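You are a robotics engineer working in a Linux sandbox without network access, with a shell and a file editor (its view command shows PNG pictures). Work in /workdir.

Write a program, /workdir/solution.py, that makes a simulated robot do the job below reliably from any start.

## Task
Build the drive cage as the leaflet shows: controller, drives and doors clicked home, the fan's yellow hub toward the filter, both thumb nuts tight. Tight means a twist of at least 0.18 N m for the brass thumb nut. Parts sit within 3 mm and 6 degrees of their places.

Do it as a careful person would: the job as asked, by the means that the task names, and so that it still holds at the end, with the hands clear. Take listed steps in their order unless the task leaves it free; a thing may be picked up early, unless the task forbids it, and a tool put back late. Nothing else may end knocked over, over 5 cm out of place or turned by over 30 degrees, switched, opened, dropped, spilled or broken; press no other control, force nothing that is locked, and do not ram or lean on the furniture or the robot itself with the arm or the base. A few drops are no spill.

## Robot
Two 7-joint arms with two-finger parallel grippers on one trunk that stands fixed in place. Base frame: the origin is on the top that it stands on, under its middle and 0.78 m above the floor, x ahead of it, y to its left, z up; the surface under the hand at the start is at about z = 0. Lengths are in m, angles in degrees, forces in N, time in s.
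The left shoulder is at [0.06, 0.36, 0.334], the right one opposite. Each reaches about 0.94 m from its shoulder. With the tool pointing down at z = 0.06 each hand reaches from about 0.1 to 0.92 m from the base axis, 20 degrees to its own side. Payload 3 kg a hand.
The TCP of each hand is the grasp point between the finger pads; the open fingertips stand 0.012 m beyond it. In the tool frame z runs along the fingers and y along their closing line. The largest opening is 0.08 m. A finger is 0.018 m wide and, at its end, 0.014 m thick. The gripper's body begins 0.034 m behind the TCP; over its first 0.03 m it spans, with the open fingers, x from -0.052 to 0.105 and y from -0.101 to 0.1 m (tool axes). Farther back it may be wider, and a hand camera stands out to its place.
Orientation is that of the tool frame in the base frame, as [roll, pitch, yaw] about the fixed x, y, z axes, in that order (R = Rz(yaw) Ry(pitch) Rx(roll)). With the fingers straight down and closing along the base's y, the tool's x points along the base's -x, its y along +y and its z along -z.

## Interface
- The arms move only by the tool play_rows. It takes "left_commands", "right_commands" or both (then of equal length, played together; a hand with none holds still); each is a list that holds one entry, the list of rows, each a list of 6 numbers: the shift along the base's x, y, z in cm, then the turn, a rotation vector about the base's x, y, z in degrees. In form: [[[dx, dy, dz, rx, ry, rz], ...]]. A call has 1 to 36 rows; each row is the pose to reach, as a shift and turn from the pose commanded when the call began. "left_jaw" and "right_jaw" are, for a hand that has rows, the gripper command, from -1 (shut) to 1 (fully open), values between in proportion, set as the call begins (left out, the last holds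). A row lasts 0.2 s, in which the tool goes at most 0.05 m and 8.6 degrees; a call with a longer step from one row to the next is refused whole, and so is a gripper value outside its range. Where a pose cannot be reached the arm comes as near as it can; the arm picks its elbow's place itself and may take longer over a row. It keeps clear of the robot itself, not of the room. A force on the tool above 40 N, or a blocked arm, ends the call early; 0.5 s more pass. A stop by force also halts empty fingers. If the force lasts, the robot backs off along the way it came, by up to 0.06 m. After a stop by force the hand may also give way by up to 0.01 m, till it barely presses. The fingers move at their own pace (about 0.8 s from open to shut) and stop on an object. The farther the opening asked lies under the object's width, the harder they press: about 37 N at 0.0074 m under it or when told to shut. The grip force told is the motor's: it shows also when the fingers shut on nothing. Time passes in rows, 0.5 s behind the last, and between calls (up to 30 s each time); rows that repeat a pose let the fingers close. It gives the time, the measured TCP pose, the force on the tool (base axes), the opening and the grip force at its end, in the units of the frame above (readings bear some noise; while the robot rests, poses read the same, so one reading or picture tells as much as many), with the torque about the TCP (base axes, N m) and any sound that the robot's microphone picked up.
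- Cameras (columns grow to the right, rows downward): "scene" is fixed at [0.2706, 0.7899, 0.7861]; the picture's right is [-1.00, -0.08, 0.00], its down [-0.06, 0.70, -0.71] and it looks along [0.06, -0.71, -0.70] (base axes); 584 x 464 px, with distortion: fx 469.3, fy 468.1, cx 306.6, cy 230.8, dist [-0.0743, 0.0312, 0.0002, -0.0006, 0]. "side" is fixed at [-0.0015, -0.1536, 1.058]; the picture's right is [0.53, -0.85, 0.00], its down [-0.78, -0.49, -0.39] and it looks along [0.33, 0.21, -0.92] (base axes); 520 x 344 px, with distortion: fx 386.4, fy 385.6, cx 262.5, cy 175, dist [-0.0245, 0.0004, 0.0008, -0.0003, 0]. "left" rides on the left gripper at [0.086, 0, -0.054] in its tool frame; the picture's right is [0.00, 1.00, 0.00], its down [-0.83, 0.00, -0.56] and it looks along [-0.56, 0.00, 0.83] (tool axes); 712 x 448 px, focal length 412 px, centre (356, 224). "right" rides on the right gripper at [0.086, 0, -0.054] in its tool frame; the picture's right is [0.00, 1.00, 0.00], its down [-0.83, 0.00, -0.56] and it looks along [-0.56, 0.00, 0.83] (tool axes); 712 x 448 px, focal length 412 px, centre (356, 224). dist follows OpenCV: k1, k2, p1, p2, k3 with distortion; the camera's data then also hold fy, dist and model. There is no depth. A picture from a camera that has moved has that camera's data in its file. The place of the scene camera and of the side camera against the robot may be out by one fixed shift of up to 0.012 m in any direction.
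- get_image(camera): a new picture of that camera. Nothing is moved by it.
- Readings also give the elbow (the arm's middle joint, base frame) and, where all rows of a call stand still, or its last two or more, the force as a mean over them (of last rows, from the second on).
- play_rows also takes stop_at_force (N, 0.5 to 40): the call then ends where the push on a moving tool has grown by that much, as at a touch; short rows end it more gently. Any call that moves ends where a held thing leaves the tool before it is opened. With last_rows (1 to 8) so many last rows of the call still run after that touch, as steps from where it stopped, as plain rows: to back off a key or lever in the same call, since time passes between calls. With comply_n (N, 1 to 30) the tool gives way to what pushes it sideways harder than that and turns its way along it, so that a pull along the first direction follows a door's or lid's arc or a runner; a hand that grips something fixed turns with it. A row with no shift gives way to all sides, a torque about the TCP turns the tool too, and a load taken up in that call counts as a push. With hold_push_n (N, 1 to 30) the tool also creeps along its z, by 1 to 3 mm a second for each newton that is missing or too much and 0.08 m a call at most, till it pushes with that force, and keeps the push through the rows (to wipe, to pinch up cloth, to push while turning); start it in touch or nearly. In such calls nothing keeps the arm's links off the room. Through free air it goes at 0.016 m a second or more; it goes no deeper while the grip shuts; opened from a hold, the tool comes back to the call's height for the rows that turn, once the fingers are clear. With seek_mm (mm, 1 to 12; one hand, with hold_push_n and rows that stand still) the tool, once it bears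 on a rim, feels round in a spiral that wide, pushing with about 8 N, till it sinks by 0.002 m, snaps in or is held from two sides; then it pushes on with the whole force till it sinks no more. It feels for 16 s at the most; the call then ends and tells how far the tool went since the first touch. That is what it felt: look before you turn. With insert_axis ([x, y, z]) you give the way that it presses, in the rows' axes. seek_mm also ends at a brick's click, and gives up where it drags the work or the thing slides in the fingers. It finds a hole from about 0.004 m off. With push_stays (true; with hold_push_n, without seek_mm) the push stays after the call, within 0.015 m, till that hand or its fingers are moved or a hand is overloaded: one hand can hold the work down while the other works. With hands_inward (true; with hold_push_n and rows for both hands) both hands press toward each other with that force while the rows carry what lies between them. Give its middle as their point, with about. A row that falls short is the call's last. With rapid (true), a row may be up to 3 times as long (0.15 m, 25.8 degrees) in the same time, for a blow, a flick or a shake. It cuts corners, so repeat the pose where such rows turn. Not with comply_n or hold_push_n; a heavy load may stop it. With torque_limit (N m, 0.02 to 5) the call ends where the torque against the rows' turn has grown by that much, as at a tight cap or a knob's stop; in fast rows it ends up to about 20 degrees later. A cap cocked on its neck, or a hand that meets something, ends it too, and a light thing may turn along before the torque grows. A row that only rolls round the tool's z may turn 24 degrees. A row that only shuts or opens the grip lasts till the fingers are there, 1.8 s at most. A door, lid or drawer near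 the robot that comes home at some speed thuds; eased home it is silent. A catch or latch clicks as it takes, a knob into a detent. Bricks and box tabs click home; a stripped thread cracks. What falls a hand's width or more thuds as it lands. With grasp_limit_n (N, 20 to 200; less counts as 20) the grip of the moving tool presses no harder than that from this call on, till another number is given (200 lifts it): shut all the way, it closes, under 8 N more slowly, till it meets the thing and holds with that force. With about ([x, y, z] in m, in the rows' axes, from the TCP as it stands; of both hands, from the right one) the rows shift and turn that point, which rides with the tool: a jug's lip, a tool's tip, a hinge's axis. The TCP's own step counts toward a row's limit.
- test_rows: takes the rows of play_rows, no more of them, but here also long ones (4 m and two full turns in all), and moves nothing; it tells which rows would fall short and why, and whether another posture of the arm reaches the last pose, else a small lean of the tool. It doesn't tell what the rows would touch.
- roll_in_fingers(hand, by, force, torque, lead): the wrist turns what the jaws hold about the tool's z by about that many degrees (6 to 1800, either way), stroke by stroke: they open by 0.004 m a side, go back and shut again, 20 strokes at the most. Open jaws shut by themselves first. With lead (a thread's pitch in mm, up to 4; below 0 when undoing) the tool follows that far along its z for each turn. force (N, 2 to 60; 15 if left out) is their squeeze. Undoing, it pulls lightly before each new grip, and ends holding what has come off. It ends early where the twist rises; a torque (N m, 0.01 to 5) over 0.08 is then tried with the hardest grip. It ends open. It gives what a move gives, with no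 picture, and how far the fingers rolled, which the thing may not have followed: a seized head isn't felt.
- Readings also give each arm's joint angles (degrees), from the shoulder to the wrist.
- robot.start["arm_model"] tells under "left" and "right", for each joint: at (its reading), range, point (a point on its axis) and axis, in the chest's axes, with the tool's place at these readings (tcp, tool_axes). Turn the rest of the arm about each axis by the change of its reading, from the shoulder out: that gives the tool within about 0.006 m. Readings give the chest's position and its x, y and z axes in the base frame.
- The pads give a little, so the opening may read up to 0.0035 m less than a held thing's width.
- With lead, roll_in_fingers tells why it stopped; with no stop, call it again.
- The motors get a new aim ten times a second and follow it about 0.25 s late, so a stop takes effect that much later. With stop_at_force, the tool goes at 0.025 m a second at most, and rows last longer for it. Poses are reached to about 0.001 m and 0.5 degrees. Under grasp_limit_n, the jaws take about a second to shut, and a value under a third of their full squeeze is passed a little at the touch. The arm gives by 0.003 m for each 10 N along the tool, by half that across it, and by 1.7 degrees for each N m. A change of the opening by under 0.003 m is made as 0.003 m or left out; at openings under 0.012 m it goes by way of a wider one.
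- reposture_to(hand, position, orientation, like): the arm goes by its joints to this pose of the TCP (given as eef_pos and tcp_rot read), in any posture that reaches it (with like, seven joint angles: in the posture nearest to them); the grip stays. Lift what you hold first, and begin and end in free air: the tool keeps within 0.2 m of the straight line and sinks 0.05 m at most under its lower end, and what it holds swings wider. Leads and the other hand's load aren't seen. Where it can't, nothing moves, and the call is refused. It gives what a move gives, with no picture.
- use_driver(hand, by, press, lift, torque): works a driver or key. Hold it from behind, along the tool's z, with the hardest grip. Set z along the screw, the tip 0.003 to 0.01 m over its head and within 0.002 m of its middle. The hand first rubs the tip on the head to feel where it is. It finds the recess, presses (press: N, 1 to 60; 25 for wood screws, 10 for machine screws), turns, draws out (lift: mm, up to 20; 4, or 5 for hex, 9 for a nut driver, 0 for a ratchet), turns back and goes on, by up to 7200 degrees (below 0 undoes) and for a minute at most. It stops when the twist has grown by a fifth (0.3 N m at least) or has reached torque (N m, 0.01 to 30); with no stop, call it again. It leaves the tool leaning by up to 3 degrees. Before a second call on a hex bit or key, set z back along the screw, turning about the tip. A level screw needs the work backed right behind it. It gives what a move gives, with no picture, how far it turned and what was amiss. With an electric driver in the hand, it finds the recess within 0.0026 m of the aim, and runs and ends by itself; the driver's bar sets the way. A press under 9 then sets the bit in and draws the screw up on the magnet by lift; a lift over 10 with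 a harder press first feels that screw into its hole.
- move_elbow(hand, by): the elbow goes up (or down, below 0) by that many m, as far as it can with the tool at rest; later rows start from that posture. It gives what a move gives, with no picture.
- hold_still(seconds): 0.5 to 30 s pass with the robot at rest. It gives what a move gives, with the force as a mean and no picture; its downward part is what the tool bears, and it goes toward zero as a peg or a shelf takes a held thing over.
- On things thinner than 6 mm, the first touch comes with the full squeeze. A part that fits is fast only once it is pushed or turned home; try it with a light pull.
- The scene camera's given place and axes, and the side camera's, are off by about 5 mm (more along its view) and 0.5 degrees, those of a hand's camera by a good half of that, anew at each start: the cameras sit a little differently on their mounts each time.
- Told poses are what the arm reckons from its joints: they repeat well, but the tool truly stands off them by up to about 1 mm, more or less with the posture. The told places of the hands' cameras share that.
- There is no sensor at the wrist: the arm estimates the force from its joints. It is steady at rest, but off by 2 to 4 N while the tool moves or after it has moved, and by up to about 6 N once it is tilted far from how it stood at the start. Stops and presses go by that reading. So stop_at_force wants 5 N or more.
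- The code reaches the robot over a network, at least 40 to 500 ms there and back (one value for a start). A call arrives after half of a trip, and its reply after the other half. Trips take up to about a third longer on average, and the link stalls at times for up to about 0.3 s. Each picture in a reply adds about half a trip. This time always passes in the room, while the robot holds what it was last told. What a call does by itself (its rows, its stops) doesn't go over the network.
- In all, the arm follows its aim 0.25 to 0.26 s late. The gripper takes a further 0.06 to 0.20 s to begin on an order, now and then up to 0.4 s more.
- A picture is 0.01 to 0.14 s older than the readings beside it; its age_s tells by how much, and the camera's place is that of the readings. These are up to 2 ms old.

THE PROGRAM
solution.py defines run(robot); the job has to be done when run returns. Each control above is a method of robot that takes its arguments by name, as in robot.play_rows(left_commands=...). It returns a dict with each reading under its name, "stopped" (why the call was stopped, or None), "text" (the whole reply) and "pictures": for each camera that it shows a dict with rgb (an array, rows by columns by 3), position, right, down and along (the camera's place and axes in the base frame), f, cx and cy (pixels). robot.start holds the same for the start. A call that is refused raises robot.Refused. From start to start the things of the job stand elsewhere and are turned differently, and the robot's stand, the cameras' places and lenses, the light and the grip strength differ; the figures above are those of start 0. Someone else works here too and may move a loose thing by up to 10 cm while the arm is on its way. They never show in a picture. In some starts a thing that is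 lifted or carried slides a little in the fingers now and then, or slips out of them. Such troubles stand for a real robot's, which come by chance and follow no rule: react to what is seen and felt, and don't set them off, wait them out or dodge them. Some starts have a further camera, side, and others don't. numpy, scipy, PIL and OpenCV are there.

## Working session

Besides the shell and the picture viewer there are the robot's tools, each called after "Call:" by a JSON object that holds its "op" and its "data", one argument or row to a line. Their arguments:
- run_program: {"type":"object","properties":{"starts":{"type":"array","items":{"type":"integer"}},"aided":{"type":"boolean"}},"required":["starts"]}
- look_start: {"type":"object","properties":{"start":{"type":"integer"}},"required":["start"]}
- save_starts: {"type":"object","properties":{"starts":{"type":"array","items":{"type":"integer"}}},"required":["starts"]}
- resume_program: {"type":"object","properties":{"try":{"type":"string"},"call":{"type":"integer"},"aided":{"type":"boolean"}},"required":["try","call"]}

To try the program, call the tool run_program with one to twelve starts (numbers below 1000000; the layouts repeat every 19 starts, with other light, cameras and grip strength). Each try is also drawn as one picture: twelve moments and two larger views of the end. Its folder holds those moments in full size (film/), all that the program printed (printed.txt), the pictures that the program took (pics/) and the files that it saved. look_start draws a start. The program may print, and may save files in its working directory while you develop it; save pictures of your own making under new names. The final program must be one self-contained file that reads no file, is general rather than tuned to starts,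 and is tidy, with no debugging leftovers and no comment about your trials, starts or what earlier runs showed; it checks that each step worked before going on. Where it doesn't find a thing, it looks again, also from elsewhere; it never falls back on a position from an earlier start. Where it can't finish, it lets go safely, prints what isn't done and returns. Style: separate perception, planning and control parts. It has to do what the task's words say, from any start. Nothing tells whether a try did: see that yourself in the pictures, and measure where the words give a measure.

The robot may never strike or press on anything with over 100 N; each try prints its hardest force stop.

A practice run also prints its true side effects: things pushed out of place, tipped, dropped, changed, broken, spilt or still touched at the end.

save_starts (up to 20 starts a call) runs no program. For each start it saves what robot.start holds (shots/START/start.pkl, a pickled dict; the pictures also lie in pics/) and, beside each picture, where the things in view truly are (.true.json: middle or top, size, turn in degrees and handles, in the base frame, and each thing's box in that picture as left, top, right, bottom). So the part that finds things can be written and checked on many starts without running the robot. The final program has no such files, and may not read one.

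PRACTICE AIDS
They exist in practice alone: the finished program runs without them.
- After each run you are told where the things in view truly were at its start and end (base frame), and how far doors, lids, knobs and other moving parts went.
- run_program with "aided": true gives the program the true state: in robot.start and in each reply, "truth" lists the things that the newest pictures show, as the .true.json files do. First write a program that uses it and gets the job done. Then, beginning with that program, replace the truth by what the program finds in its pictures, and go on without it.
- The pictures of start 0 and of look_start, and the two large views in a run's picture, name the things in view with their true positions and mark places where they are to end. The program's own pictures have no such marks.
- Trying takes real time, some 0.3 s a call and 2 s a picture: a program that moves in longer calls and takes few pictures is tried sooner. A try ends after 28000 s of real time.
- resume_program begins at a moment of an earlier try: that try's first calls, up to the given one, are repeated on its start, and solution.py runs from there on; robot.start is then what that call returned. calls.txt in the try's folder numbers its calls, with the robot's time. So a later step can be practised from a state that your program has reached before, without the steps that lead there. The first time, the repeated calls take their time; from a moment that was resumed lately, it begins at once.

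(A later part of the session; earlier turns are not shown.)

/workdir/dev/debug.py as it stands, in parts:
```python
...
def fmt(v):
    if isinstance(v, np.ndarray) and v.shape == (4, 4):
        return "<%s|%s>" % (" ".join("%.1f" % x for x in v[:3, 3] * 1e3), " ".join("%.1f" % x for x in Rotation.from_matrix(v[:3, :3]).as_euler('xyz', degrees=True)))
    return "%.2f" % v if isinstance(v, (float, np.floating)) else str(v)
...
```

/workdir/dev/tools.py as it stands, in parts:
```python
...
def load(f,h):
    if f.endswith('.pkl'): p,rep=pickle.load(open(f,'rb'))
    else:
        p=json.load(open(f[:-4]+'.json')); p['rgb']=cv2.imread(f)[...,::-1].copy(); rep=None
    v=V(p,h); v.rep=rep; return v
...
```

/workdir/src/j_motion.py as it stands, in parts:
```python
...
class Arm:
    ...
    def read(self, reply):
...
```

```bash
cd /workdir && cat dev/sim.py dev/sim_more.py dev/par.sh dev/lib.py
```

```text
"""offline kinematic harness: sim.py LAYOUT[:SEED] ... ; env SLIP, MOVE, FROM, V"""
exec(open('/workdir/dev/lib.py').read())
import types
SLIP=float(os.environ.get('SLIP',0)); MOVE=float(os.environ.get('MOVE',0))
class Body:
    def __init__(s,kind,pose): s.kind,s.pose,s.place,s.rise,s.shape,s.tight=kind,pose.copy(),None,0,SHAPES[kind],False
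    def boxes(s): return HULLS[s.kind].at(s.pose)
class Fake:
    class Refused(Exception): pass
    def __init__(s,start,state,seed):
        s.start=start; s.t=state['t']; s.rng=np.random.default_rng(seed); s.arms={h:Arm(h,start) for h in HANDS}; s.notes=[]
        for a,d in zip(s.arms.values(),state['arms']): a.q,a.gap=np.array(d['q']),d['gap']; a.aim=a.tool=d['tool']; s.step(a,a.tool) if setattr(a,'load',None) is None else 0; a.fall=None
        s.bodies=[Body(k,p) for k,p,*_ in state['things']]; s.cage=s.bodies[0]; s.extent=state['extent']; s.calls=0; s.drops=0; s.picks=0
        cy=s.cage.pose[1,3]; s.table=((-.05,.80),(cy-.605,cy+.48))
    def note(s,*a): s.notes.append(' '.join(map(fmt,a))); log('  ##',*a)
    def reply(s,stopped=None,text='',heard=None):
        r=dict(stopped=stopped,text=text+'t: ',t=s.t); s.calls+=1
        if heard: r['heard']=heard
        for h,a in s.arms.items():
            r.update({h+'_joint angles':a.q,h+'_finger_gap':a.gap,h+'_force':np.zeros(3),h+'_eef_pos':a.tool[:3,3],h+'_tcp_rot':Rotation.from_matrix(a.tool[:3,:3]).as_euler('xyz',degrees=True)})
        return r
    def setq(s,a,q):
        a.q=q; a.tool=a.linkage.state(q)[0][0]
        if a.load: a.load.pose=a.tool@inverse(a.hold)
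    def check(s,a,what):
        o=[x for x in s.arms.values() if x is not a][0]
        hand=(PALM.grown(-3)+finger_boxes(a.gap)).at(a.tool); links=a.body.boxes(a.q,slice(1,None)).grown(-8); load=a.load.boxes() if a.load else NO_BOXES
        things=[(b.kind,b.boxes()) for b in s.bodies if b is not a.load]+[('mast',MAST),('bases',a.body.base+o.body.base),('other',o.body.boxes(o.q).grown(-8)+(PALM+finger_boxes(o.gap)).at(o.tool)),
            ('table',Boxes.spanning((pm(2000),pm(2000),(-200,-1)))),('wall',Boxes.spanning((pm(2000),(s.table[1][0]/MM-600,s.table[1][0]/MM-150),pm(2000))))]
        allb=sum((b for _,b in things),NO_BOXES)
        for name,mine in (('hand',hand),('links',links),('load',load)):
            if mine.clearance(allb)<-1.2*MM:
                for k,b in things:
                    c=mine.clearance(b)
                    if c<-1.2*MM and not(name=='load' and (k=='cage' and a.load.pose[2,3]>.06 and tilt_of(a.load.pose)<5 or k.endswith('rest') and tilt_of(a.load.pose)<5)) and (name,k) not in s.seen and not(name=='hand' and a.gap<.001 and k in PRESS_POINTS and what=='rows'):
                        s.seen.add((name,k)); s.note('COLLISION',what,a.hand,name,k,c/MM,a.tool)
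    def land(s,b,spread,tumble):
        R=b.pose[:3,:3]; st=[x for x in STANCES[b.kind] if x.steady]
        if tumble: st=[x for x in st if x.tilt>0 or b.kind in('bar','nut')]; stance=st[s.rng.integers(len(st))]; yaw=s.rng.uniform(0,360)
        else: stance=max(STANCES[b.kind],key=lambda x:(b.pose@inverse(x.pose))[2,2]); yaw=heading(b.pose@inverse(stance.pose))
        if b.kind=='nut' and not tumble and 73<tilt_of(b.pose)<111:
            b.pose=shift(*b.pose[:2,3],.0128)@turn('z',np.degrees(np.arctan2(b.pose[1,2],b.pose[0,2])))@turn('y',90); return
        room=sum((o.boxes() for o in s.bodies if o is not b),MAST+s.arms['left'].body.base+s.arms['right'].body.base)
        for k in range(400):
            xy=b.pose[:2,3]+s.rng.normal(size=2)*(spread+k*.0005); p=stance.placed(*xy,0,yaw)
            if HULLS[b.kind].at(p).clearance(room)>0 and all(lo+.03<v<hi-.03 for v,(lo,hi) in zip(xy,s.table)): break
        b.pose=p
    def let_go(s,a,fell=False):
        b,a.load,a.fall=a.load,None,None
        for pl in s.job.places:
            for sym in pl.symmetries:
                d=inverse(s.cage.pose@pl.pose@sym)@b.pose
                if pl.kind==b.kind and np.linalg.norm(d[:2,3])<.003 and gap_between(d,np.eye(4))[1]<5 and d[2,3]<pl.entry+.01*fell:
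                    b.place=pl; b.rise=.0062 if b.kind=='nut' else .0011*pl.clicks; b.pose=shift(z=b.rise)@s.cage.pose@pl.pose@sym; return
        low=carry(b.pose,b.shape.corners)[:,2].min()
        if low>.03 and not fell: s.note('LETGO HIGH',b.kind,b.pose)
        s.land(b,.02 if low>.03 else 0,low>.03)
        if fell: s.drops+=1; log('  ## fell',b.kind,b.pose)
    def jaw(s,a,v):
        want=(v+1)*.04
        if a.load and want>a.gap+MM: s.let_go(a)
        if a.load: return
        for b in s.bodies:
            if b.kind=='nut' and b.place and want<.02 and np.linalg.norm(b.pose[:3,3]-a.tool[:3,3])<.015 and abs(a.gap-NUT_OPENING)<.001: a.gap=.0245; return
            if b.kind in TRUE_NAMES and want<a.gap and np.linalg.norm(b.pose[:3,3]-a.tool[:3,3])<.13:
                if want==0 and _near_is(b,a): b.pose=swivelled(b.pose,W.skew,a.tool[:3,3])
                l=carry(inverse(a.tool)@b.pose,skin_of(b.kind)); l=l[(np.abs(l[:,0])<.009)&(l[:,2]>-.0065)&(l[:,2]<.0122)&(np.abs(l[:,1])<a.gap/2+.002)]
                if len(l)>3 and np.ptp(l[:,1])>want:
                    b.pose=shift(*(a.tool[:3,1]*-(l[:,1].max()+l[:,1].min())/2))@b.pose
                    a.gap=np.ptp(l[:,1])-.0008; a.load=b; b.place=None; a.hold=inverse(b.pose)@a.tool; s.picks+=1
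                    a.fall=s.rng.integers(2,7) if s.rng.random()<SLIP else None; a.slide=s.rng.random()<SLIP; return
        a.gap=want
    def meddle(s,a):
        if a.load and a.load.pose[2,3]>.16 and a.slide:
            a.slide=False; a.hold=a.hold@turn('y',s.rng.uniform(-6,6))@shift(s.rng.uniform(-.002,.002),0,-s.rng.uniform(0,.004)); s.setq(a,a.q); log('  ## slid')
        if a.load and a.fall is not None:
            a.fall-=1
            if a.fall<=0 and a.load.pose[2,3]>.05: s.let_go(a,True); a.gap=0.; return True
        if s.rng.random()<MOVE:
            c=[b for b in s.bodies if b.kind in('door','nut') and b.place is None and all(b is not x.load and np.linalg.norm(x.tool[:3,3]-b.pose[:3,3])>.15 for x in s.arms.values())]
            if c: b=c[s.rng.integers(len(c))]; s.land(b,.05,False); log('  ## moved',b.kind,b.pose)
    def step(s,a,goal):
        q=a.q; L=a.linkage
        for _ in range(8):
            (tool,),(points,),(axes,)=L.state(q); e=np.r_[goal[:3,3]-tool[:3,3],cv2.Rodrigues(goal[:3,:3]@tool[:3,:3].T)[0].ravel()]
            if np.linalg.norm(e)<2e-5: break
            J=np.c_[np.cross(axes,tool[:3,3]-points),axes].T; q=np.clip(q+np.clip(np.degrees(J.T@np.linalg.solve(J@J.T+1e-5*np.eye(6),e)),-12,12),L.range[:,0],L.range[:,1])
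        s.setq(a,q)
    def play_rows(s,stop_at_force=None,**k):
        h=[h for h in HANDS if h+'_commands' in k][0]; a=s.arms[h]; rows=k[h+'_commands'][0]; A=a.aim; s.seen=set(); s.t+=.5+.2*len(rows)
        if 'torque_limit' in k:
            b=min([b for b in s.bodies if b.kind=='nut'],key=lambda b:np.linalg.norm(b.pose[:3,3]-a.tool[:3,3])); return s.reply('the torque grew' if b.tight else None)
        if h+'_jaw' in k: s.jaw(a,k[h+'_jaw'])
        for r in rows:
            P=frame(A[:3,3]+np.array(r[:3])/100,cv2.Rodrigues(np.radians(r[3:]))[0]@A[:3,:3]); s.step(a,P); a.aim=P
            stop="the force on the tool changed by as much as was asked; the commanded pose now lies on the row's line"
            if stop_at_force and a.gap<.001 and not a.load:
                for b in s.bodies:
                    if b.place and b.kind!='nut':
                        top=carry(b.pose,np.array(PRESS_POINTS[b.kind])*MM)
                        if np.linalg.norm(top[:2]-a.tool[:2,3])<.004 and a.tool[2,3]-FINGERTIP<top[2]:
                            snap=b.rise>0 and stop_at_force>15
                            if snap: b.pose=shift(z=-b.rise)@b.pose; b.rise=0
                            return s.reply(stop,heard='snap' if snap else None)
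            if stop_at_force and a.load and carry(a.load.pose,a.load.shape.corners)[:,2].min()<-MM and r[2]<0: return s.reply(stop)
            s.check(a,'rows')
        if gap_between(a.aim,a.tool)[0]>.003: s.note('SHORT',h,a.aim,a.q); return s.reply(text='out of reach')
        if s.meddle(a): a.aim=a.tool; return s.reply('the held thing left the tool')
        return s.reply()
    def reposture_to(s,hand,position,orientation,like):
        a=s.arms[hand]; o=[x for x in s.arms.values() if x is not a][0]; q0=a.q; q1=np.array(like); s.seen=set()
        path=q0+np.linspace(0,1,2+int(np.abs(q1-q0).max()/4))[:,None]*(q1-q0)
        if (a.body.boxes(path,slice(1,None))+PALM.at(a.linkage.state(path)[0])).clearance(o.body.boxes(o.q)+PALM.at(o.tool))<0: s.note('refused',hand); raise s.Refused()
        for q in path: s.setq(a,q); s.check(a,'swing')
        a.aim=frame(position,Rotation.from_euler('xyz',orientation,degrees=True).as_matrix()); s.step(a,a.aim); s.t+=.75+np.abs(q1-q0).max()/38
        s.meddle(a); return s.reply()
    def roll_in_fingers(s,hand,by,**k):
        a=s.arms[hand]; s.t+=by/15
        if a.load: s.let_go(a)
        b=min([b for b in s.bodies if b.kind=='nut'],key=lambda b:np.linalg.norm(b.pose[:3,3]-a.tool[:3,3]))
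        d=min(b.rise,min(by,940)/360*MM); b.rise-=d; b.pose=shift(z=-d)@b.pose; s.step(a,shift(z=-d)@a.aim); a.aim=a.tool; a.gap=.032; b.tight=b.rise<1e-6
        return s.reply(text='the twist at the wrist rose to the torque asked for' if b.tight else '')
    def hold_still(s,seconds): return s.reply()
    def visible(s,b,p):
        a=s.arms[p.hand]; cam=p.tool@a.mount; c=carry(b.pose,b.shape.centre); l=carry(inverse(cam),c)
        if l[2]<.02 or abs(l[0]/l[2])>.8 or abs(l[1]/l[2])>.5: return False
        for aim in [c]+list(carry(b.pose,b.shape.corners[::3]))[:6]:
            d=np.linalg.norm(aim-cam[:3,3]); pts=cam[:3,3]+np.linspace(.1,1-.012/d,40)[:,None]*(aim-cam[:3,3])
            room=sum((o.boxes() for o in s.bodies if o is not b and not o.kind.endswith('rest')),p.around)
            if Boxes.dots(pts).clearance(room)>0: return True
        return False
W=None
def _near_is(b,a): return W.target is not None and np.allclose(W.target.pose,b.pose,atol=1e-4)
_again=Planner.grasp_again
def _grasp_again(self,arm,thing,*a):
    W.target=Thing(thing.kind,thing.pose.copy()); g=_again(self,arm,thing,*a); W.skew=g.skew if g else 0; return g
Planner.grasp_again=_grasp_again
def _snap(self,arm):
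    o=self.planner.partner(arm); W.t+=.3; W.pics+=1
    return types.SimpleNamespace(hand=arm.hand,tool=arm.tool,gap=arm.gap,around=MAST+arm.body.base+o.body.base+o.boxes(),balance=lambda g:None)
Motion.snap=_snap
def _near(thing,within): 
    c=[b for b in W.bodies if b.kind==thing.kind and np.linalg.norm(b.pose[:3,3]-thing.pose[:3,3])<within]
    return min(c,key=lambda b:np.linalg.norm(b.pose[:3,3]-thing.pose[:3,3])) if c else None
def _track(self,thing,pictures):
    b=_near(thing,.014)
    if not b or not any(W.visible(b,p) for p in pictures) or b.kind!='nut' and gap_between(b.pose,thing.pose)[1]>20: return False
    thing.pose=b.pose.copy(); return True
def _discover(self,scans,kind,count,region=None):
    out=[]
    for b in W.bodies:
        if len(out)<count and b.kind==kind and b.place is None and not any(t.kind==kind and np.linalg.norm(t.pose[:3,3]-b.pose[:3,3])<.01 for t in self.scene.things) and any(W.visible(b,p) for p in scans):
            out.append(Thing(kind,b.pose.copy())); self.scene.things.append(out[-1])
    return out
def _rise(self,thing,pictures):
    b=[b for b in W.bodies if b.place is thing.place]
    return b[0].rise if b and any(W.visible(b[0],p) for p in pictures) else None
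def _held(thing,tool,sights,anew):
    b=[a.load for a in W.arms.values() if a.load]
    return types.SimpleNamespace(pose=b[0].pose.copy() if b else thing.pose,support=.9*len(b),count=99)
Vision.track,Vision.discover,Vision.rise_in_place,Vision.held_pose=_track,_discover,_rise,staticmethod(_held)
Vision.scans=lambda s,p,without=():p; Vision.sight=Vision.anchored=lambda s,p,without=():p; Vision.faces_right_way=lambda s,t,p:True
if os.path.exists('/workdir/dev/sim_more.py'): exec(open('/workdir/dev/sim_more.py').read())
def log_reply(c,r): DEV['t']=r['t']
def simulate(k,seed=0,prepare=None):
    global W
    start,state=pickle.load(open('/workdir/dev/states/%d.pkl'%k,'rb')); W=Fake(start,state,seed*100+k); W.pics=0; W.target=None; j=W.job=Job(W); dev_restore(j,state,True); j.done=0
    for a in j.arms: a.read(W.reply()); a.aim=a.tool
    DEV.update(job=j,t=W.t,t0=time.time(),log=open('/tmp/sim_%d_%d.log'%(k,seed),'w'))
    for pl in j.places[:int(os.environ.get('FROM',0))]:
        t=[t for t in j.scene.things if t.kind==pl.kind and t.place is None][0]; b=_near(t,.001); t.pose=j.scene.cage.pose@pl.pose; b.pose=t.pose.copy(); t.place=b.place=pl; j.done+=1
    if prepare: prepare(j)
    t0=time.process_time(); out='OK'; troubles=[]
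    global print
    print=lambda *a,**k:(troubles.append(' '.join(map(str,a))) if 'file' not in k else __builtins__.print(*a,**k))
    try: j.build()
    except Trouble as t: out='FAILED at %d: %s'%(j.done,t)
    except Exception: out=traceback.format_exc()[-700:]
    else: j.finish()
    del print
    if out=='OK' and not all(b.place and b.rise<1e-6 for b in W.bodies if b.kind in TRUE_NAMES): out='WRONG'
    import collections
    print('%d:%d'%(k,seed),out,'| cpu %.0f robot %.0f calls %d pics %d picks %d drops %d'%(time.process_time()-t0,W.t,W.calls,W.pics,W.picks,W.drops),dict(collections.Counter(troubles)),flush=True)
    for n in W.notes[:int(os.environ.get('V',4))]: print('     ',n[:170])
    return j
if __name__=='__main__' and sys.argv[0].endswith('sim.py'):
    for a in sys.argv[1:]: simulate(*map(int,a.split(':')))
def _fallen(self,kind,pictures,guess,known=None):
    c=[b for b in W.bodies if b.kind==kind and b.place is None and np.linalg.norm(b.pose[:3,3]-guess[:3,3])<.08 and any(W.visible(b,p) for p in pictures)
       and not any(t is not known and t.kind==kind and np.linalg.norm(t.pose[:3,3]-b.pose[:3,3])<.01 for t in self.scene.things)]
    return Thing(kind,c[0].pose.copy(),.9) if c else None
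Vision.find_fallen=_fallen; Vision.strays=lambda s,p,without=():p; Vision.faces_right_way=lambda s,t,p,surely=True:True
def stray_spot(*a): return None
_rows=Fake.play_rows
def _play(s,hold_push_n=None,insert_axis=None,**k):
    if hold_push_n:
        h=[h for h in HANDS if h+'_commands' in k][0]; a=s.arms[h]; b=min([b for b in s.bodies if b.kind in TRUE_NAMES],key=lambda b:np.linalg.norm(carry(b.pose,skin_of(b.kind))-a.tool[:3,3],axis=1).min())
        b.pose=shift(*np.array(k[h+'_commands'][0][-1][:2])/100)@b.pose; s.note('drag',b.kind)
    elif k.get('stop_at_force') and any(a.gap<.001 and not a.load and a.tool[2,3]<.07 and h+'_commands' in k and len(k[h+'_commands'][0])==11 for h,a in s.arms.items()):
        h=[h for h in HANDS if h+'_commands' in k][0]; k[h+'_commands']=[k[h+'_commands'][0][:6]]; _rows(s,**k)
        return s.reply("the force on the tool changed by as much as was asked; the commanded pose now lies on the row's line")
    return _rows(s,**k)
Fake.play_rows=_play
#!/bin/bash
# par.sh case...: the harness on two cores
export OMP_NUM_THREADS=1
printf '%s\n' "$@" | xargs -P 2 -n 1 timeout ${TO:-500} python3 /workdir/dev/sim.py
import glob, pickle, json, sys, os, time, tempfile
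for _f in sorted(glob.glob('/workdir/src/*.py')): exec(compile(open(_f).read(), _f, 'exec'), globals())
_cwd=os.getcwd(); os.chdir(tempfile.mkdtemp()); exec(compile(open('/workdir/dev/debug.py').read(),'debug','exec'),globals()); os.chdir(_cwd)
DEV['log']=sys.stdout
def log_before(): pass
class Still:
    class Refused(Exception): pass
    def __init__(s,start): s.start=start
def folder(run): return sorted(glob.glob('/workdir/runs/%s*'%run))[0]
_R={}
def records(run):
    if run not in _R: _R[run]=dev_records(folder(run))
    return _R[run]
def job_at(run,t=None,n=None):
    """the Job as it was at robot time t, or when picture n was taken"""
    R=records(run); j=Job(Still(pickle.load(open(folder(run)+'/start.pkl','rb')))); DEV['job']=j
    s=[r for r in R if r[0]=='picture' and r[1]==n][0][-1] if n else min([r[1] for r in R if r[0]=='state'][::-1],key=lambda s:abs(s['t']-t))
    dev_restore(j,s,True); return j
def picture(run,n,greys=None):
    R=records(run); _,_,d,hand,tool,gap,robot,truth,s=[r for r in R if r[0]=='picture' and r[1]==n][0]
    o=s['arms'][1-HANDS.index(hand)]; d=dict(d,rgb=cv2.imdecode(d['png'],1))
    p=Picture(d,hand,tool,gap,[(fingers_shape(gap),tool),(fingers_shape(o['gap']),o['tool']),(PALM_SHAPE,o['tool'])],robot); p.truth=truth; p.n=n
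    if greys is None: greys=[r for r in R if r[0]=='picture'][-1][-1]['greys']
    if greys: p.balance(greys[hand])
    return p
def upright(im): return cv2.rotate(im,cv2.ROTATE_180)
def to8(rgb,gamma=1.4): return np.ascontiguousarray((255*np.clip(rgb/255,0,1)**(1/gamma)).astype(np.uint8)[...,::-1])
def plain(p,s=.7):
    im=cv2.resize(upright(to8(p.rgb)),None,fx=s,fy=s,interpolation=cv2.INTER_AREA); cv2.putText(im,'%d %s'%(p.n,p.hand),(4,14),0,.45,(0,255,255)); return im
def show(outlines,poses,s=2,crop=True,pad=20):
    o=outlines[0]; im=cv2.resize(to8(o.sight.picture.rgb,1.5),None,fx=s,fy=s,interpolation=cv2.INTER_CUBIC); al=[]
    for o,T in zip(outlines,poses):
        px=o.pixels(T); m=o.matched(T); al.append(px)
        for u,g in zip((px+.5)*s-.5,m): cv2.circle(im,tuple(np.round(u*8).astype(int)),8,(0,255,255) if g else (255,0,255),-1,cv2.LINE_AA,3)
    al=np.vstack(al)
    if crop and len(al):
        lo=np.maximum((al.min(0)-pad)*s,0).astype(int); hi=((al.max(0)+pad)*s).astype(int); im=im[lo[1]:hi[1],lo[0]:hi[0]]
    return upright(im)
def crop(p,sight,point,half=60,s=3):
    u=p.project(carry(inverse(sight.camera),point)); x,y=np.clip(u,half,p.size-half).astype(int)
    im=upright(cv2.resize(to8(p.rgb[y-half:y+half,x-half:x+half],1.5),None,fx=s,fy=s,interpolation=cv2.INTER_CUBIC)); cv2.putText(im,'%d %s'%(p.n,p.hand),(4,14),0,.45,(0,255,255)); return im
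def sheet(ims,out='/workdir/v/a.png',width=1500):
    rows=[];cur=[];w=0
    for i in ims:
        if w+i.shape[1]>width and cur: rows.append(cur);cur=[];w=0
        cur.append(i[:,:width]);w+=i.shape[1]
    rows.append(cur); R=[]; width=max(sum(i.shape[1] for i in r) for r in rows)
    for r in rows:
        H=max(i.shape[0] for i in r); x=np.hstack([cv2.copyMakeBorder(i,0,H-i.shape[0],0,0,0) for i in r]); R.append(cv2.copyMakeBorder(x,0,0,0,width-x.shape[1],0))
    if os.path.exists(out): os.remove(out)
    cv2.imwrite(out,np.vstack(R))
def draw_boxes(im,B,proj,col=(0,255,255)):
    sg=np.array(list(itertools.product((-1,1),repeat=3)))
    for c,A,h in zip(B.centres,B.axes,B.halves):
        X=c+(sg*h)@A.T
        for i in range(8):
            for j in range(i):
                if np.abs(sg[i]-sg[j]).sum()==2:
                    u,ok=proj(X[i]+np.linspace(0,1,8)[:,None]*(X[j]-X[i])); u=u[ok]
                    if len(u)>1: cv2.polylines(im,[np.round(u).astype(np.int32)],False,col,1,cv2.LINE_AA)
def ortho_sheet(sc,things,res=.0025):
    x,y=np.meshgrid(np.arange(.9,-.08,-res),np.arange(.8,-.7,-res),indexing='ij'); X=np.stack([x,y,0*x],-1); im=np.zeros(x.shape+(3,),np.uint8); best=np.full(x.shape,9.)
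    for s in sc:
        p=s.sight.picture; l=carry(s.to_camera,X); px=p.project(l); at,seen=s.read(X); ok=p.shows(px)&(s.reach[at]>0); d=np.linalg.norm(X[...,:2]-s.sight.camera[:2,3],axis=-1); m=ok&(d<best); best[m]=d[m]
        im[m]=np.clip(p.rgb[at][m]*1.3,0,255)[:,::-1]
    for t in things:
        c=carry(t.pose,t.shape.corners); u=np.c_[(.8-c[:,1])/res,(.9-c[:,0])/res].astype(np.int32); cv2.polylines(im,[cv2.convexHull(u)],True,(255,0,255),1); cv2.putText(im,'%s%.2f'%(t.kind[:2],t.merit),tuple(int(w) for w in u.min(0)),0,.38,(0,255,255))
    return im

def match_truth(things,truth):
    out=[]; seen=[]
    for t in truth:
        if t['name'] in TRUE_NAMES.values() and not any(o['name']==t['name'] and np.allclose(o['centre'],t['centre'],atol=.003) for o in seen): seen.append(t)
    left=list(seen)
    for th in things:
        if th.kind not in TRUE_NAMES: continue
        c=[t for t in left if t['name']==TRUE_NAMES[th.kind] and np.linalg.norm(th.pose[:3,3]-t['centre'])<.008]
        if c: left.remove(c[0]); out.append('%s%.2f'%(th.kind[:2],th.merit))
        else: out.append('FALSE-%s%.2f(%d,%d,%d|%d)'%(th.kind,th.merit,*(th.pose[:3,3]*1e3),tilt_of(th.pose)))
    return ' '.join(out+['MISS-%s(%d,%d,%d|%d)'%(t['name'].split()[-1],*(np.array(t['centre'])*1e3),t['tilt']) for t in left])
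def survey_state(run):
    """job after calibration, with the survey's pictures"""
    R=records(run); P=[r for r in R if r[0]=='picture']
    lines=open(folder(run)+'/log.txt').read().split('mount left')[0]; n=lines.count('    pic ')
    j=job_at(run,n=n); ps=[picture(run,i+1,j.vision.greys) for i in range(n)]
    for a in j.arms:
        own=[p for p in ps[:8] if p.hand==a.hand][:4]
        j.vision.told[a.hand]=a.mount; f=j.vision.fingers[a.hand]=copy.copy(own[0]); f.rgb=np.mean([p.rgb for p in own],axis=0)
    k=lines.split('extent')[0].count('    pic ')
    j.vision.calibrate(ps[k:]); _R.clear()
    return j,ps
```

```bash
cd /workdir && cat src/a_geometry.py src/b_shapes.py src/g_clearance.py | cut -c1-200
```

```text
"""Builds the drive cage: controller, drives, fan, filter, doors, lock bar and thumb nuts.

The file has four parts: geometry and the shapes of the parts, perception (the hand cameras and
model fitting), planning (kinematics, clearance, grasps) and control (motions and the job itself).
Lengths are in metres and angles in degrees, except that shapes are written in millimetres.
"""
import copy
import functools
import heapq
import itertools
import time

import cv2
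import numpy as np
from scipy import ndimage
from scipy.spatial import ConvexHull
from scipy.spatial.transform import Rotation

MM = 1e-3
HANDS = ("left", "right")


# ======================================================================================
# Geometry
# ======================================================================================

def unit(v):
    v = np.asarray(v, float)
    return v / np.maximum(np.linalg.norm(v, axis=-1, keepdims=True), 1e-12)


def shift(x=0.0, y=0.0, z=0.0):
    T = np.eye(4)
    T[:3, 3] = x, y, z
    return T


def turn(axis, degrees):
    """The pose that turns about "x", "y" or "z"."""
    i, j = {"x": (1, 2), "y": (2, 0), "z": (0, 1)}[axis]
    c, s = np.cos(np.radians(degrees)), np.sin(np.radians(degrees))
    T = np.eye(4)
    T[i, i], T[i, j], T[j, i], T[j, j] = c, -s, s, c
    return T


def frame(position, rotation):
    T = np.eye(4)
    T[:3, :3], T[:3, 3] = rotation, position
    return T


def inverse(T):
    return frame(-T[:3, :3].T @ T[:3, 3], T[:3, :3].T)


def carry(T, points):
    return np.asarray(points) @ T[:3, :3].T + T[:3, 3]


def twist(step):
    """The pose for a shift and a rotation vector (radians)."""
    return frame(step[:3], cv2.Rodrigues(np.array(step[3:6], float))[0])


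def rotation_vector(R):
    return Rotation.from_matrix(R).as_rotvec()


def gap_between(A, B):
    """How far two poses are apart: metres and degrees."""
    cosine = (np.trace(A[:3, :3].T @ B[:3, :3]) - 1) / 2
    return np.linalg.norm(A[:3, 3] - B[:3, 3]), np.degrees(np.arccos(np.clip(cosine, -1, 1)))


def blend(A, B, shares):
    """Poses on the straight way from A to B."""
    spin = rotation_vector(B[:3, :3] @ A[:3, :3].T)
    return [frame(A[:3, 3] + s * (B[:3, 3] - A[:3, 3]), cv2.Rodrigues(s * spin)[0] @ A[:3, :3])
            for s in shares]


def swivelled(T, degrees, about=None):
    """A pose turned about the vertical through a point, or through its own origin."""
    pivot = shift(*(T[:3, 3] if about is None else about))
    return pivot @ turn("z", degrees) @ inverse(pivot) @ T


def tilt_of(T):
    return np.degrees(np.arccos(np.clip(T[2, 2], -1, 1)))


def heading(T):
    return np.degrees(np.arctan2(T[1, 0], T[0, 0]))


class Solid:
    """A convex body of one colour. `bevel` is the radius of its edges; `plain` edges are not fitted."""

    def __init__(self, corners_mm, colour, bevel=0.0, plain=False):
        self.corners = np.array(corners_mm, float) * MM
        self.colour, self.bevel, self.plain = colour, bevel * MM, plain
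        hull = ConvexHull(self.corners)
        planes = np.unique(np.round(hull.equations, 7) + 0.0, axis=0)
        self.normals, self.offsets = planes[:, :3], -planes[:, 3]
        self.centre = (self.corners.min(0) + self.corners.max(0)) / 2
        self.radius = np.linalg.norm(self.corners - self.centre, axis=1).max()
        on = np.abs(self.corners @ self.normals.T - self.offsets) < 1e-6
        self.edges = []
        for a, b in itertools.combinations(range(len(planes)), 2):
            ends = self.corners[on[:, a] & on[:, b]]
            if len(ends) == 2:
                self.edges.append((ends[0], ends[1], a, b))


def box(xs, ys, zs, colour, **more):
    return Solid(list(itertools.product(xs, ys, zs)), colour, **more)


def prism(outline, axis, span, colour, **more):
    """An outline in the two other axes, drawn out along axis 0, 1 or 2."""
    return Solid([np.insert(np.array(p, float), axis, w) for p in outline for w in span], colour, **more)


def disc(centre, radius, axis, span, colour, sides=16, **more):
    angles = np.arange(sides) * 2 * np.pi / sides
    reach = radius * 2 / (1 + np.cos(np.pi / sides))
    return prism(np.array(centre) + reach * np.c_[np.cos(angles), np.sin(angles)], axis, span, colour, **more)


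def pm(half):
    return -half, half


def clipped(a, b, corner):
    """The outline of a rectangle with half sides a and b and cut corners."""
    return [(s * (a - c), t * (b - corner + c)) for s in (-1, 1) for t in (-1, 1) for c in (0, corner)]


class Shape:
    """A rigid thing made of solids, with points along its edges for fitting it to pictures."""

    def __init__(self, solids, spacing=1.5):
        self.solids = solids
        self.corners = np.vstack([s.corners for s in solids])
        self.centre = (self.corners.min(0) + self.corners.max(0)) / 2
        self.radius = np.linalg.norm(self.corners - self.centre, axis=1).max()
        rows = []
        for index, solid in enumerate(solids):
            for start, end, a, b in ([] if solid.plain else solid.edges):
                length = np.linalg.norm(end - start)
                usable = length - 2 * solid.bevel
                if usable < 0.6 * MM:
                    continue
                count = max(1, int(usable / (spacing * MM)))
                for share in (solid.bevel + usable * (np.arange(count) + 0.5) / count) / length:
                    rows.append(np.r_[start + share * (end - start), (end - start) / length,
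                                      solid.normals[a], solid.normals[b], solid.bevel, index, a, b])
        rows = np.array(rows).reshape(-1, 16)
        self.points, self.tangents = rows[:, 0:3], rows[:, 3:6]
        self.side_a, self.side_b = rows[:, 6:9], rows[:, 9:12]
        self.bevels, self.owners, self.faces = rows[:, 12], rows[:, 13].astype(int), rows[:, 14:].astype(int)

    def cast(self, origin, rays):
        """For unit rays from one point: distance, solid (-1 for none) and normal of the first hit."""
        depth, which, normal = np.full(len(rays), np.inf), np.full(len(rays), -1), np.zeros((len(rays), 3))
        for index, solid in enumerate(self.solids):
            to_centre = solid.centre - origin
            near = np.flatnonzero(to_centre @ to_centre - (rays @ to_centre) ** 2 <= solid.radius ** 2)
            if not len(near):
                continue
            slope = rays[near] @ solid.normals.T
            slope[slope == 0] = 1e-12
            reach = (solid.offsets - solid.normals @ origin) / slope
            entries = np.where(slope < 0, reach, -np.inf)
            face, entry = entries.argmax(1), entries.max(1)
            hit = (entry < np.where(slope > 0, reach, np.inf).min(1)) & (entry > 0) & (entry < depth[near])
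            depth[near[hit]], which[near[hit]], normal[near[hit]] = entry[hit], index, solid.normals[face[hit]]
        return depth, which, normal


class Boxes:
    """A set of rounded boxes. Each has a core (its centre, its axes as columns, its half sides) and a skin."""

    def __init__(self, centres, axes, halves, skins):
        self.centres, self.axes = centres.reshape(-1, 3), axes.reshape(-1, 3, 3)
        self.halves, self.skins = halves.reshape(-1, 3), skins

    def __len__(self):
        return len(self.skins)

    def __add__(self, other):
        return Boxes(np.concatenate([self.centres, other.centres]), np.concatenate([self.axes, other.axes]),
                     np.concatenate([self.halves, other.halves]), np.concatenate([self.skins, other.skins]))

    @classmethod
    def spanning(cls, *spans_mm, rounding=0.0):
        """Upright boxes, each given by its three ranges, with edges of that radius."""
        spans = np.array(spans_mm, float).reshape(-1, 3, 2) * MM
        return cls(spans.mean(2), np.tile(np.eye(3), (len(spans), 1, 1)), np.ptp(spans, axis=2) / 2 - rounding * MM,
                   np.full(len(spans), rounding * MM))

    @classmethod
    def dots(cls, points):
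        return cls.spanning(*np.stack([points, points], -1) / MM)

    @classmethod
    def around(cls, shape):
        """A box around each solid of a shape, but for those that lie within an earlier one."""
        spans = [np.c_[s.corners.min(0), s.corners.max(0)] / MM for s in shape.solids]
        return cls.spanning(*[span for index, span in enumerate(spans)
                              if not any(np.all((span - other) * [-1, 1] < 0.2) for other in spans[:index])])

    def grown(self, margin_mm):
        return Boxes(self.centres, self.axes, self.halves, self.skins + margin_mm * MM)

    def pick(self, which):
        return Boxes(self.centres[which], self.axes[which], self.halves[which], self.skins[which])

    def at(self, poses):
        """The set placed at one pose, or one copy at each of many."""
        poses = np.reshape(poses, (-1, 4, 4))
        centres = np.einsum("nab,mb->nma", poses[:, :3, :3], self.centres) + poses[:, None, :3, 3]
        return Boxes(centres, poses[:, None, :3, :3] @ self.axes, np.tile(self.halves, (len(poses), 1)),
                     np.tile(self.skins, len(poses)))

    def corners(self):
        signs, outer = np.array(list(itertools.product((-1, 1), repeat=3))), self.halves + self.skins[:, None]
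        return self.centres[:, None] + (signs * outer[:, None]) @ self.axes.transpose(0, 2, 1)

    def bounds(self):
        """The lowest and the highest x, y and z of each box."""
        reach = np.einsum("nab,nb->na", np.abs(self.axes), self.halves) + self.skins[:, None]
        return self.centres - reach, self.centres + reach

    def bottom(self):
        return self.bounds()[0][:, 2].min()

    def nearest(self, points):
        """For each box the point of its core that is nearest to its own one of the points."""
        local = np.clip(np.einsum("na,nab->nb", points - self.centres, self.axes), -self.halves, self.halves)
        return self.centres + np.einsum("nab,nb->na", self.axes, local)

    def clearances(self, other, far=0.03):
        """For each box the gap to the nearest of `other`: at most `far`, and below zero where they overlap."""
        (low, high), (other_low, other_high) = self.bounds(), other.bounds()
        close = np.ones((len(self), len(other)), bool)
        for axis in range(3):
            close &= (low[:, axis, None] - far < other_high[:, axis]) & (high[:, axis, None] + far > other_low[:, axis])
        pairs, result = np.argwhere(close), np.full(len(self), far, float)
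        for first in range(0, len(pairs), 5000):
            i, j = pairs[first:first + 5000].T
            np.minimum.at(result, i, self.pick(i).gaps_to(other.pick(j)))
        return result

    def gaps_to(self, other):
        """The gap between each box and its own one of the other set, by separating axes."""
        own = self.centres
        for _ in range(3):
            across = other.nearest(own)
            own = self.nearest(across)
        a, b = self.axes.transpose(0, 2, 1), other.axes.transpose(0, 2, 1)
        normals = unit(np.concatenate([a, b, np.cross(a[:, :, None], b[:, None]).reshape(-1, 9, 3),
                                       (across - own)[:, None]], 1))
        gaps = (np.abs(normals @ (other.centres - self.centres)[..., None])
                - np.abs(normals @ self.axes) @ self.halves[..., None]
                - np.abs(normals @ other.axes) @ other.halves[..., None])[..., 0]
        return np.where(np.sum(normals ** 2, 2) > 0.5, gaps, -1).max(1) - self.skins - other.skins

    def clearance(self, other, far=0.03):
        return self.clearances(other, far).min(initial=far)

    def clears(self, other, margin=0.0):
        return self.clearance(other, far=max(margin, 0.0) + 1e-6) > margin


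NO_BOXES = Boxes.spanning()


# --- The shapes. The cage's x runs from the controller to the filter, its y to the studs' side and
# --- its z up from the table. Each part has the cage's axes when it is in place.

COLOURS = {  # as an upward face looks where the table shows as TABLE_GREY
    "black": (42, 41, 42), "slate": (58, 58, 61), "green": (54, 138, 68), "red": (120, 38, 34),
    "yellow": (170, 145, 28), "white": (180, 175, 165), "blue": (42, 85, 154), "orange": (180, 86, 42),
    "brass": (140, 115, 48), "steel": (111, 116, 128), "silver": (150, 150, 152), "grey": (128, 128, 130),
    "tan": (100, 92, 75), "shade": (19, 24, 21), "finger": (200, 205, 210), "paper": (200, 188, 172),
}
TABLE_GREY = 102.0
RIM, POST_TOP, STUD_TOP = 128.0, 135.8, 156.0
STUDS = ((-100.0, 22.0), (100.0, 22.0))
BAYS = (-50.0, -26.0, -2.0, 22.0)
GUIDES = [(-76.0, 2.2, "red")] + [(x, 7.6, "green") for x in BAYS] + [(52.0, 15.6, "yellow"), (80.0, 5.6, "white")]


def cage_shape():
    solids = [box(pm(104), pm(38), (10, 18), "shade", plain=True), box(pm(124), pm(52), (0, 10), "tan", plain=True)]
    for s in (-1, 1):
        solids += [box(pm(106), (38 * s, 40 * s), (10, RIM - 1.7), "steel"),
                   box((104 * s, 106 * s), pm(38), (10, RIM - 1.7), "steel"),
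                   prism([(35.4 * s, 122), (35.4 * s, 126), (37.4 * s, RIM), (40.1 * s, RIM), (40.1 * s, 126.5),
                          (38 * s, 122)], 0, pm(94), "black"),
                   box(pm(94), (37.8 * s, 38 * s), (18, 122), "shade", plain=True)]
        for (x, width, colour), t in itertools.product(GUIDES, (-1, 1)):
            inner, outer = x + t * width / 2, x + t * (width / 2 + 3.2)
            solids.append(prism([(inner, 18), (inner, RIM - 2.4), (inner + 2.2 * t, RIM - 0.1), (outer, RIM - 1.1),
                                 (outer, 18)], 1, (30.8 * s, 35.6 * s), colour))
    for x, y in STUDS:
        solids += [box((x - 6.5, x + 6.5), (y - 9, y + 9), (105, POST_TOP), "steel", bevel=0.8),
                   disc((x, y), 3, 2, (POST_TOP, STUD_TOP), "silver", sides=8, plain=True)]
    return Shape(solids, spacing=2.5)


def fingers_shape(gap):
    """Both fingers in the tool frame at an opening."""
    solids = []
    for s in (-1, 1):
        face = gap / MM / 2
        solids += [box(pm(9.2), (s * (face + 2.5), s * (face + 9.1)), (-3, 8.9), "black"),
                   box(pm(9.2), (s * face, s * (face + 2.5)), (-3, 8.9), "black", plain=True),
                   box(pm(9.2), (s * face, s * (face + 9.1)), (-7, -3), "black", plain=True),
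                   box(pm(9.2), (s * (face + 9.1), s * (face + 13.7)), (-7, 8.9), "finger", plain=True),
                   prism([(s * (face + 7), -6.5), (s * (face + 14), -6.5), (s * (face + 26), -24),
                          (s * (face + 26), -36), (s * (face + 16), -36), (s * (face + 16), -22)],
                         0, pm(10.5), "finger", plain=True)]
    return Shape(solids, spacing=1.0)


def rest_shape(half_length, half_width, height, *holders):
    """A plate with holders, each given by its x and y ranges."""
    return Shape([box(pm(half_length), pm(half_width), (0, 8), "grey")]
                 + [box(xs, ys, (8, height), "grey", plain=True) for xs, ys in holders], spacing=4)


CAGE = cage_shape()
CAGE_DEPTHS = Shape([box(pm(104), pm(38), (10, 85), "shade", plain=True)])  # too dark to show a part's edges
SHAPES = {
    "cage": CAGE,
    "leaflet": Shape([prism([(-93, 0), (-90, 0), (53, 265), (50, 265)], 0, pm(210), "paper")], spacing=10),
    "drive rest": rest_shape(98, 50, 28, *[((x - 7, x + 7), pm(39)) for x in (-78, -43, -12, 18, 48, 78)]),
    "fan rest": rest_shape(105, 50, 20, ((66, 88), pm(39)), *[((x - 6.5, x + 6.5), pm(39)) for x in (-79, -43, -7, 29)]),
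    "bar rest": rest_shape(120, 40, 15, *[((x - 4, x + 4), (7, 33)) for x in pm(61)]),
    "controller": Shape([box((-4, -2.4), pm(35), pm(55), "red"),
                         box((-2.4, 4), pm(19.5), (3, 52.5), "slate", plain=True),
                         box((-4.05, -2.35), pm(28), (-55.05, -49), "yellow")]
                        + [box((-2.5, -2.35), (y - 6, y + 6), (-25.5, -11.5), "slate") for y in (-16, 0, 16)]),
    "drive": Shape([box(pm(3.5), pm(35), (-44.7, 50), "slate", bevel=1.0),
                    box(pm(3.55), (-30, -14), (-30.3, 50.05), "green"),
                    box((3, 3.55), (-9, 31.5), (-23, 37.5), "silver")]
                   + [box(pm(3.5), ys, (-50, -44), "slate", bevel=1.0) for ys in ((-35, -30), (8, 35))]),
    "fan": Shape([prism(clipped(35, 35, 1.8), 0, pm(7.5), "slate", bevel=0.3),
                  disc((0, 0), 12.9, 0, (7, 7.55), "yellow")]),
    "filter": Shape([box(pm(2.5), pm(35), (-64, 45.5), "white", bevel=0.8),
                     box(pm(2.5), (-27.8, -4), (45.5, 64.2), "white", bevel=0.8),
                     box(pm(2.55), pm(28.8), (-5.7, 36.8), "slate"),
                     box(pm(2.55), pm(28.8), (-55, -12.8), "slate")]),
    "door": Shape([box(pm(11), pm(40), (-8.7, -0.9), "black", bevel=1.0),
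                   box(pm(3.5), pm(34.7), (-14.5, -8.7), "black"),
                   box(pm(4), (-34.3, -2.3), (-0.9, 14.4), "blue", bevel=1.0)]),
    "bar": Shape([prism(clipped(110, 9, 1.2), 2, pm(4), "orange", bevel=0.3)]
                 + [disc((x, 0), 3.4, 2, pm(4.02), "shade", sides=12) for x in pm(100)]),
    "nut": Shape([disc((0, 0), 12.8, 2, (-2.5, 6.5), "brass", sides=20),
                  disc((0, 0), 6, 2, (-6.5, -2.5), "brass", sides=12, plain=True)]
                 + [disc((0, 0), 3.3, 2, (6 * s, 6.52 * s), "shade", sides=12) for s in (-1, 1)]),
}
RESTS = {"controller": ("drive rest", (42, 0)), "fan": ("fan rest", (-77, 0)), "bar": ("bar rest", (0, -20))}


class Place:
    """Where a part belongs in the cage's frame. It meets the cage at the height `mouth`, and may be let go
    up to `drop` above its place; `symmetries` are turns that leave it the same."""

    def __init__(self, kind, position, mouth, drop, clicks=False, symmetries=(np.eye(4),)):
        self.kind, self.pose, self.clicks, self.symmetries = kind, shift(*np.array(position) * MM), clicks, symmetries
        self.entry = mouth * MM - SHAPES[kind].corners[:, 2].min() - self.pose[2, 3]
        self.drop = drop * MM


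def leaflet_places():
    """All places in the leaflet's order."""
    return ([Place("controller", (-72.8, 0, 75), RIM, 80, clicks=True)]
            + [Place("drive", (x, 0, 70), RIM, 80, clicks=True) for x in BAYS]
            + [Place("fan", (52, 0, 97), RIM, 40), Place("filter", (80, 0, 84), RIM, 80)]
            + [Place("door", (x, 0, 136.7), RIM, 0, clicks=True) for x in BAYS]
            + [Place("bar", (0, STUDS[0][1], POST_TOP + 4), STUD_TOP, 9, symmetries=(np.eye(4), turn("z", 180)))]
            + [Place("nut", (x, y, POST_TOP + 14.5), STUD_TOP, 6, symmetries=[turn("z", a) for a in range(0, 360, 30)])
               for x, y in STUDS])


PALM = Boxes.spanning((pm(22), pm(103), (-62, -34)), (pm(31), pm(103), (-100, -62)), (pm(30), pm(92), (-152, -100)),
                      ((-52, -20), pm(19), (-88, -46)), ((71, 113), pm(15), (-88, -45)), ((20, 75), pm(11), (-95, -56)),
                      (pm(45), pm(45), (-160, -98))).grown(3)


def finger_boxes(opening):
    face = opening / MM / 2
    return Boxes.spanning(*[(pm(width), (s * (face + inner), s * (face + outer)), span) for s in (-1, 1)
                            for width, inner, outer, span in ((9.2, 0, 14, (-6.5, 12.2)), (10, 2, 17, (-11, -6.5)),
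                                                              (10.5, 2, 21.5, (-17, -11)), (10.5, 2, 26, (-36, -17)))])


def hand_boxes(opening):
    return PALM + finger_boxes(opening)


ROLLING = Boxes.spanning((pm(110), pm(110), (-100, -34)))  # the room that the hand sweeps as it rolls
PALM_SHAPE = Shape([Solid(corners / MM, "finger", plain=True) for corners in PALM.grown(-2).corners()])


class ArmBody:
    """The links of an arm as boxes, each with its margin."""

    def __init__(self, linkage):
        self.linkage = linkage
        points, axes = linkage.points, linkage.axes
        upward = axes[2] * np.sign(axes[2] @ (points[3] - points[0]))
        forward = axes[4] * np.sign(axes[4] @ (points[4] - points[3]))

        along = linkage.tool[:3, 2]
        knuckle = points[6] + along * ((points[4] - points[6]) @ along)

        def link(index, origin, y, z, rounding, *spans):
            pose = frame(origin, np.c_[np.cross(y, z), y, z])
            return index, Boxes.spanning(*spans, rounding=rounding).grown(8).at(pose)

        self.links = [
            link(0, points[0], axes[1], np.array([0, 0, 1.0]), 35, (pm(56), pm(130), pm(56)), (pm(56), pm(105), (-140, 0))),
            link(2, points[0], axes[3], upward, 45, (pm(56), pm(56), (100, 330))),
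            link(2, points[3], axes[3], upward, 35, (pm(56), pm(112), pm(56))),
            link(4, points[4], axes[5], forward, 45, (pm(56), pm(56), (-410, -150))),
            link(4, points[4], axes[5], forward, 25, (pm(46), (-10, 130), (-220, 48))),
            link(5, points[4], axes[5], along, 15, (pm(46), pm(52), pm(48))),
            link(5, knuckle, axes[5], along, 25, (pm(45), pm(45), (-84, 70)))]
        x, y = points[0, :2] / MM
        self.base = (Boxes.spanning(((x - 160, x + 75), (y - 97, y + 97), (-30, 65)), rounding=20)
                     + Boxes.spanning(((x - 130, x + 62), (y - 62, y + 62), (0, 160)),
                                      ((x - 60, x + 60), (y - 60, y + 60), (0, 395)), rounding=50)).grown(3)

    def placed(self, q, which):
        turns, shifts = self.linkage.links(q)
        poses = np.tile(np.eye(4), turns.shape[:2] + (1, 1))
        poses[..., :3, :3], poses[..., :3, 3] = turns, shifts
        return [boxes.at(poses[:, index]) for index, boxes in self.links[which]]

    def boxes(self, q, which=slice(None)):
        return sum(self.placed(q, which), NO_BOXES)

    def gaps(self, paths, room, far):
        """For each posture of some paths, the gap between the links beyond the shoulder and the room."""
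        return np.min([boxes.clearances(room, far) for boxes in self.placed(paths.reshape(-1, 7), slice(1, None))],
                      axis=0).reshape(paths.shape[:2])
```

```bash
cd /workdir && grep -n "fill nut" /tmp/sim_2_0.log | head -3; grep -n "pick nut" /tmp/sim_2_0.log | cut -c1-200; OMP_NUM_THREADS=1 python3 - <<'E'
exec(open('/workdir/dev/lib.py').read())
start,state=pickle.load(open('/workdir/dev/states/2.pkl','rb'))
for k,p,*_ in state['things']: print(k,fmt(p))
E
```

```text
196:[693 67] === fill nut -100.00
213:[894 69] === fill nut 100.00
219:[906 70] === fill nut 100.00
197:[693 68] pick nut right <528.8 -256.7 6.5|0.0 0.0 -11.9> hold <0.0 0.0 7.5|180.0 0.0 -150.0> 0.04
cage <340.4 29.6 -0.5|0.0 -0.0 -90.1>
leaflet <708.8 -52.8 0.1|-0.0 0.0 -96.0>
bar <458.7 -299.0 19.0|0.0 0.0 91.9>
door <501.0 -73.9 11.0|-73.8 -90.0 0.0>
door <233.1 -10.5 11.0|81.6 -90.0 0.0>
door <192.9 -247.1 11.0|88.7 -90.0 0.0>
door <355.1 -421.9 11.0|-13.4 -90.0 0.0>
controller <255.1 356.6 63.0|0.0 0.0 -97.2>
filter <256.7 395.3 72.0|0.0 0.0 -95.3>
drive <249.8 332.0 58.0|0.0 0.0 -94.9>
drive <241.7 241.9 58.0|0.0 0.0 -95.6>
drive <247.4 301.3 58.0|0.0 0.0 -95.2>
drive <244.6 268.1 58.0|0.0 0.0 -96.9>
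fan <315.3 -329.7 43.0|0.0 0.0 -89.5>
nut <331.1 -112.7 5.1|9.3 -0.8 2.6>
nut <528.8 -256.7 6.5|0.0 0.0 -11.9>
drive rest <249.9 317.4 -0.9|-0.0 0.0 -95.6>
fan rest <315.6 -250.9 -0.7|0.0 -0.1 -89.9>
bar rest <438.9 -298.8 -0.7|0.0 -0.1 -88.1>
```

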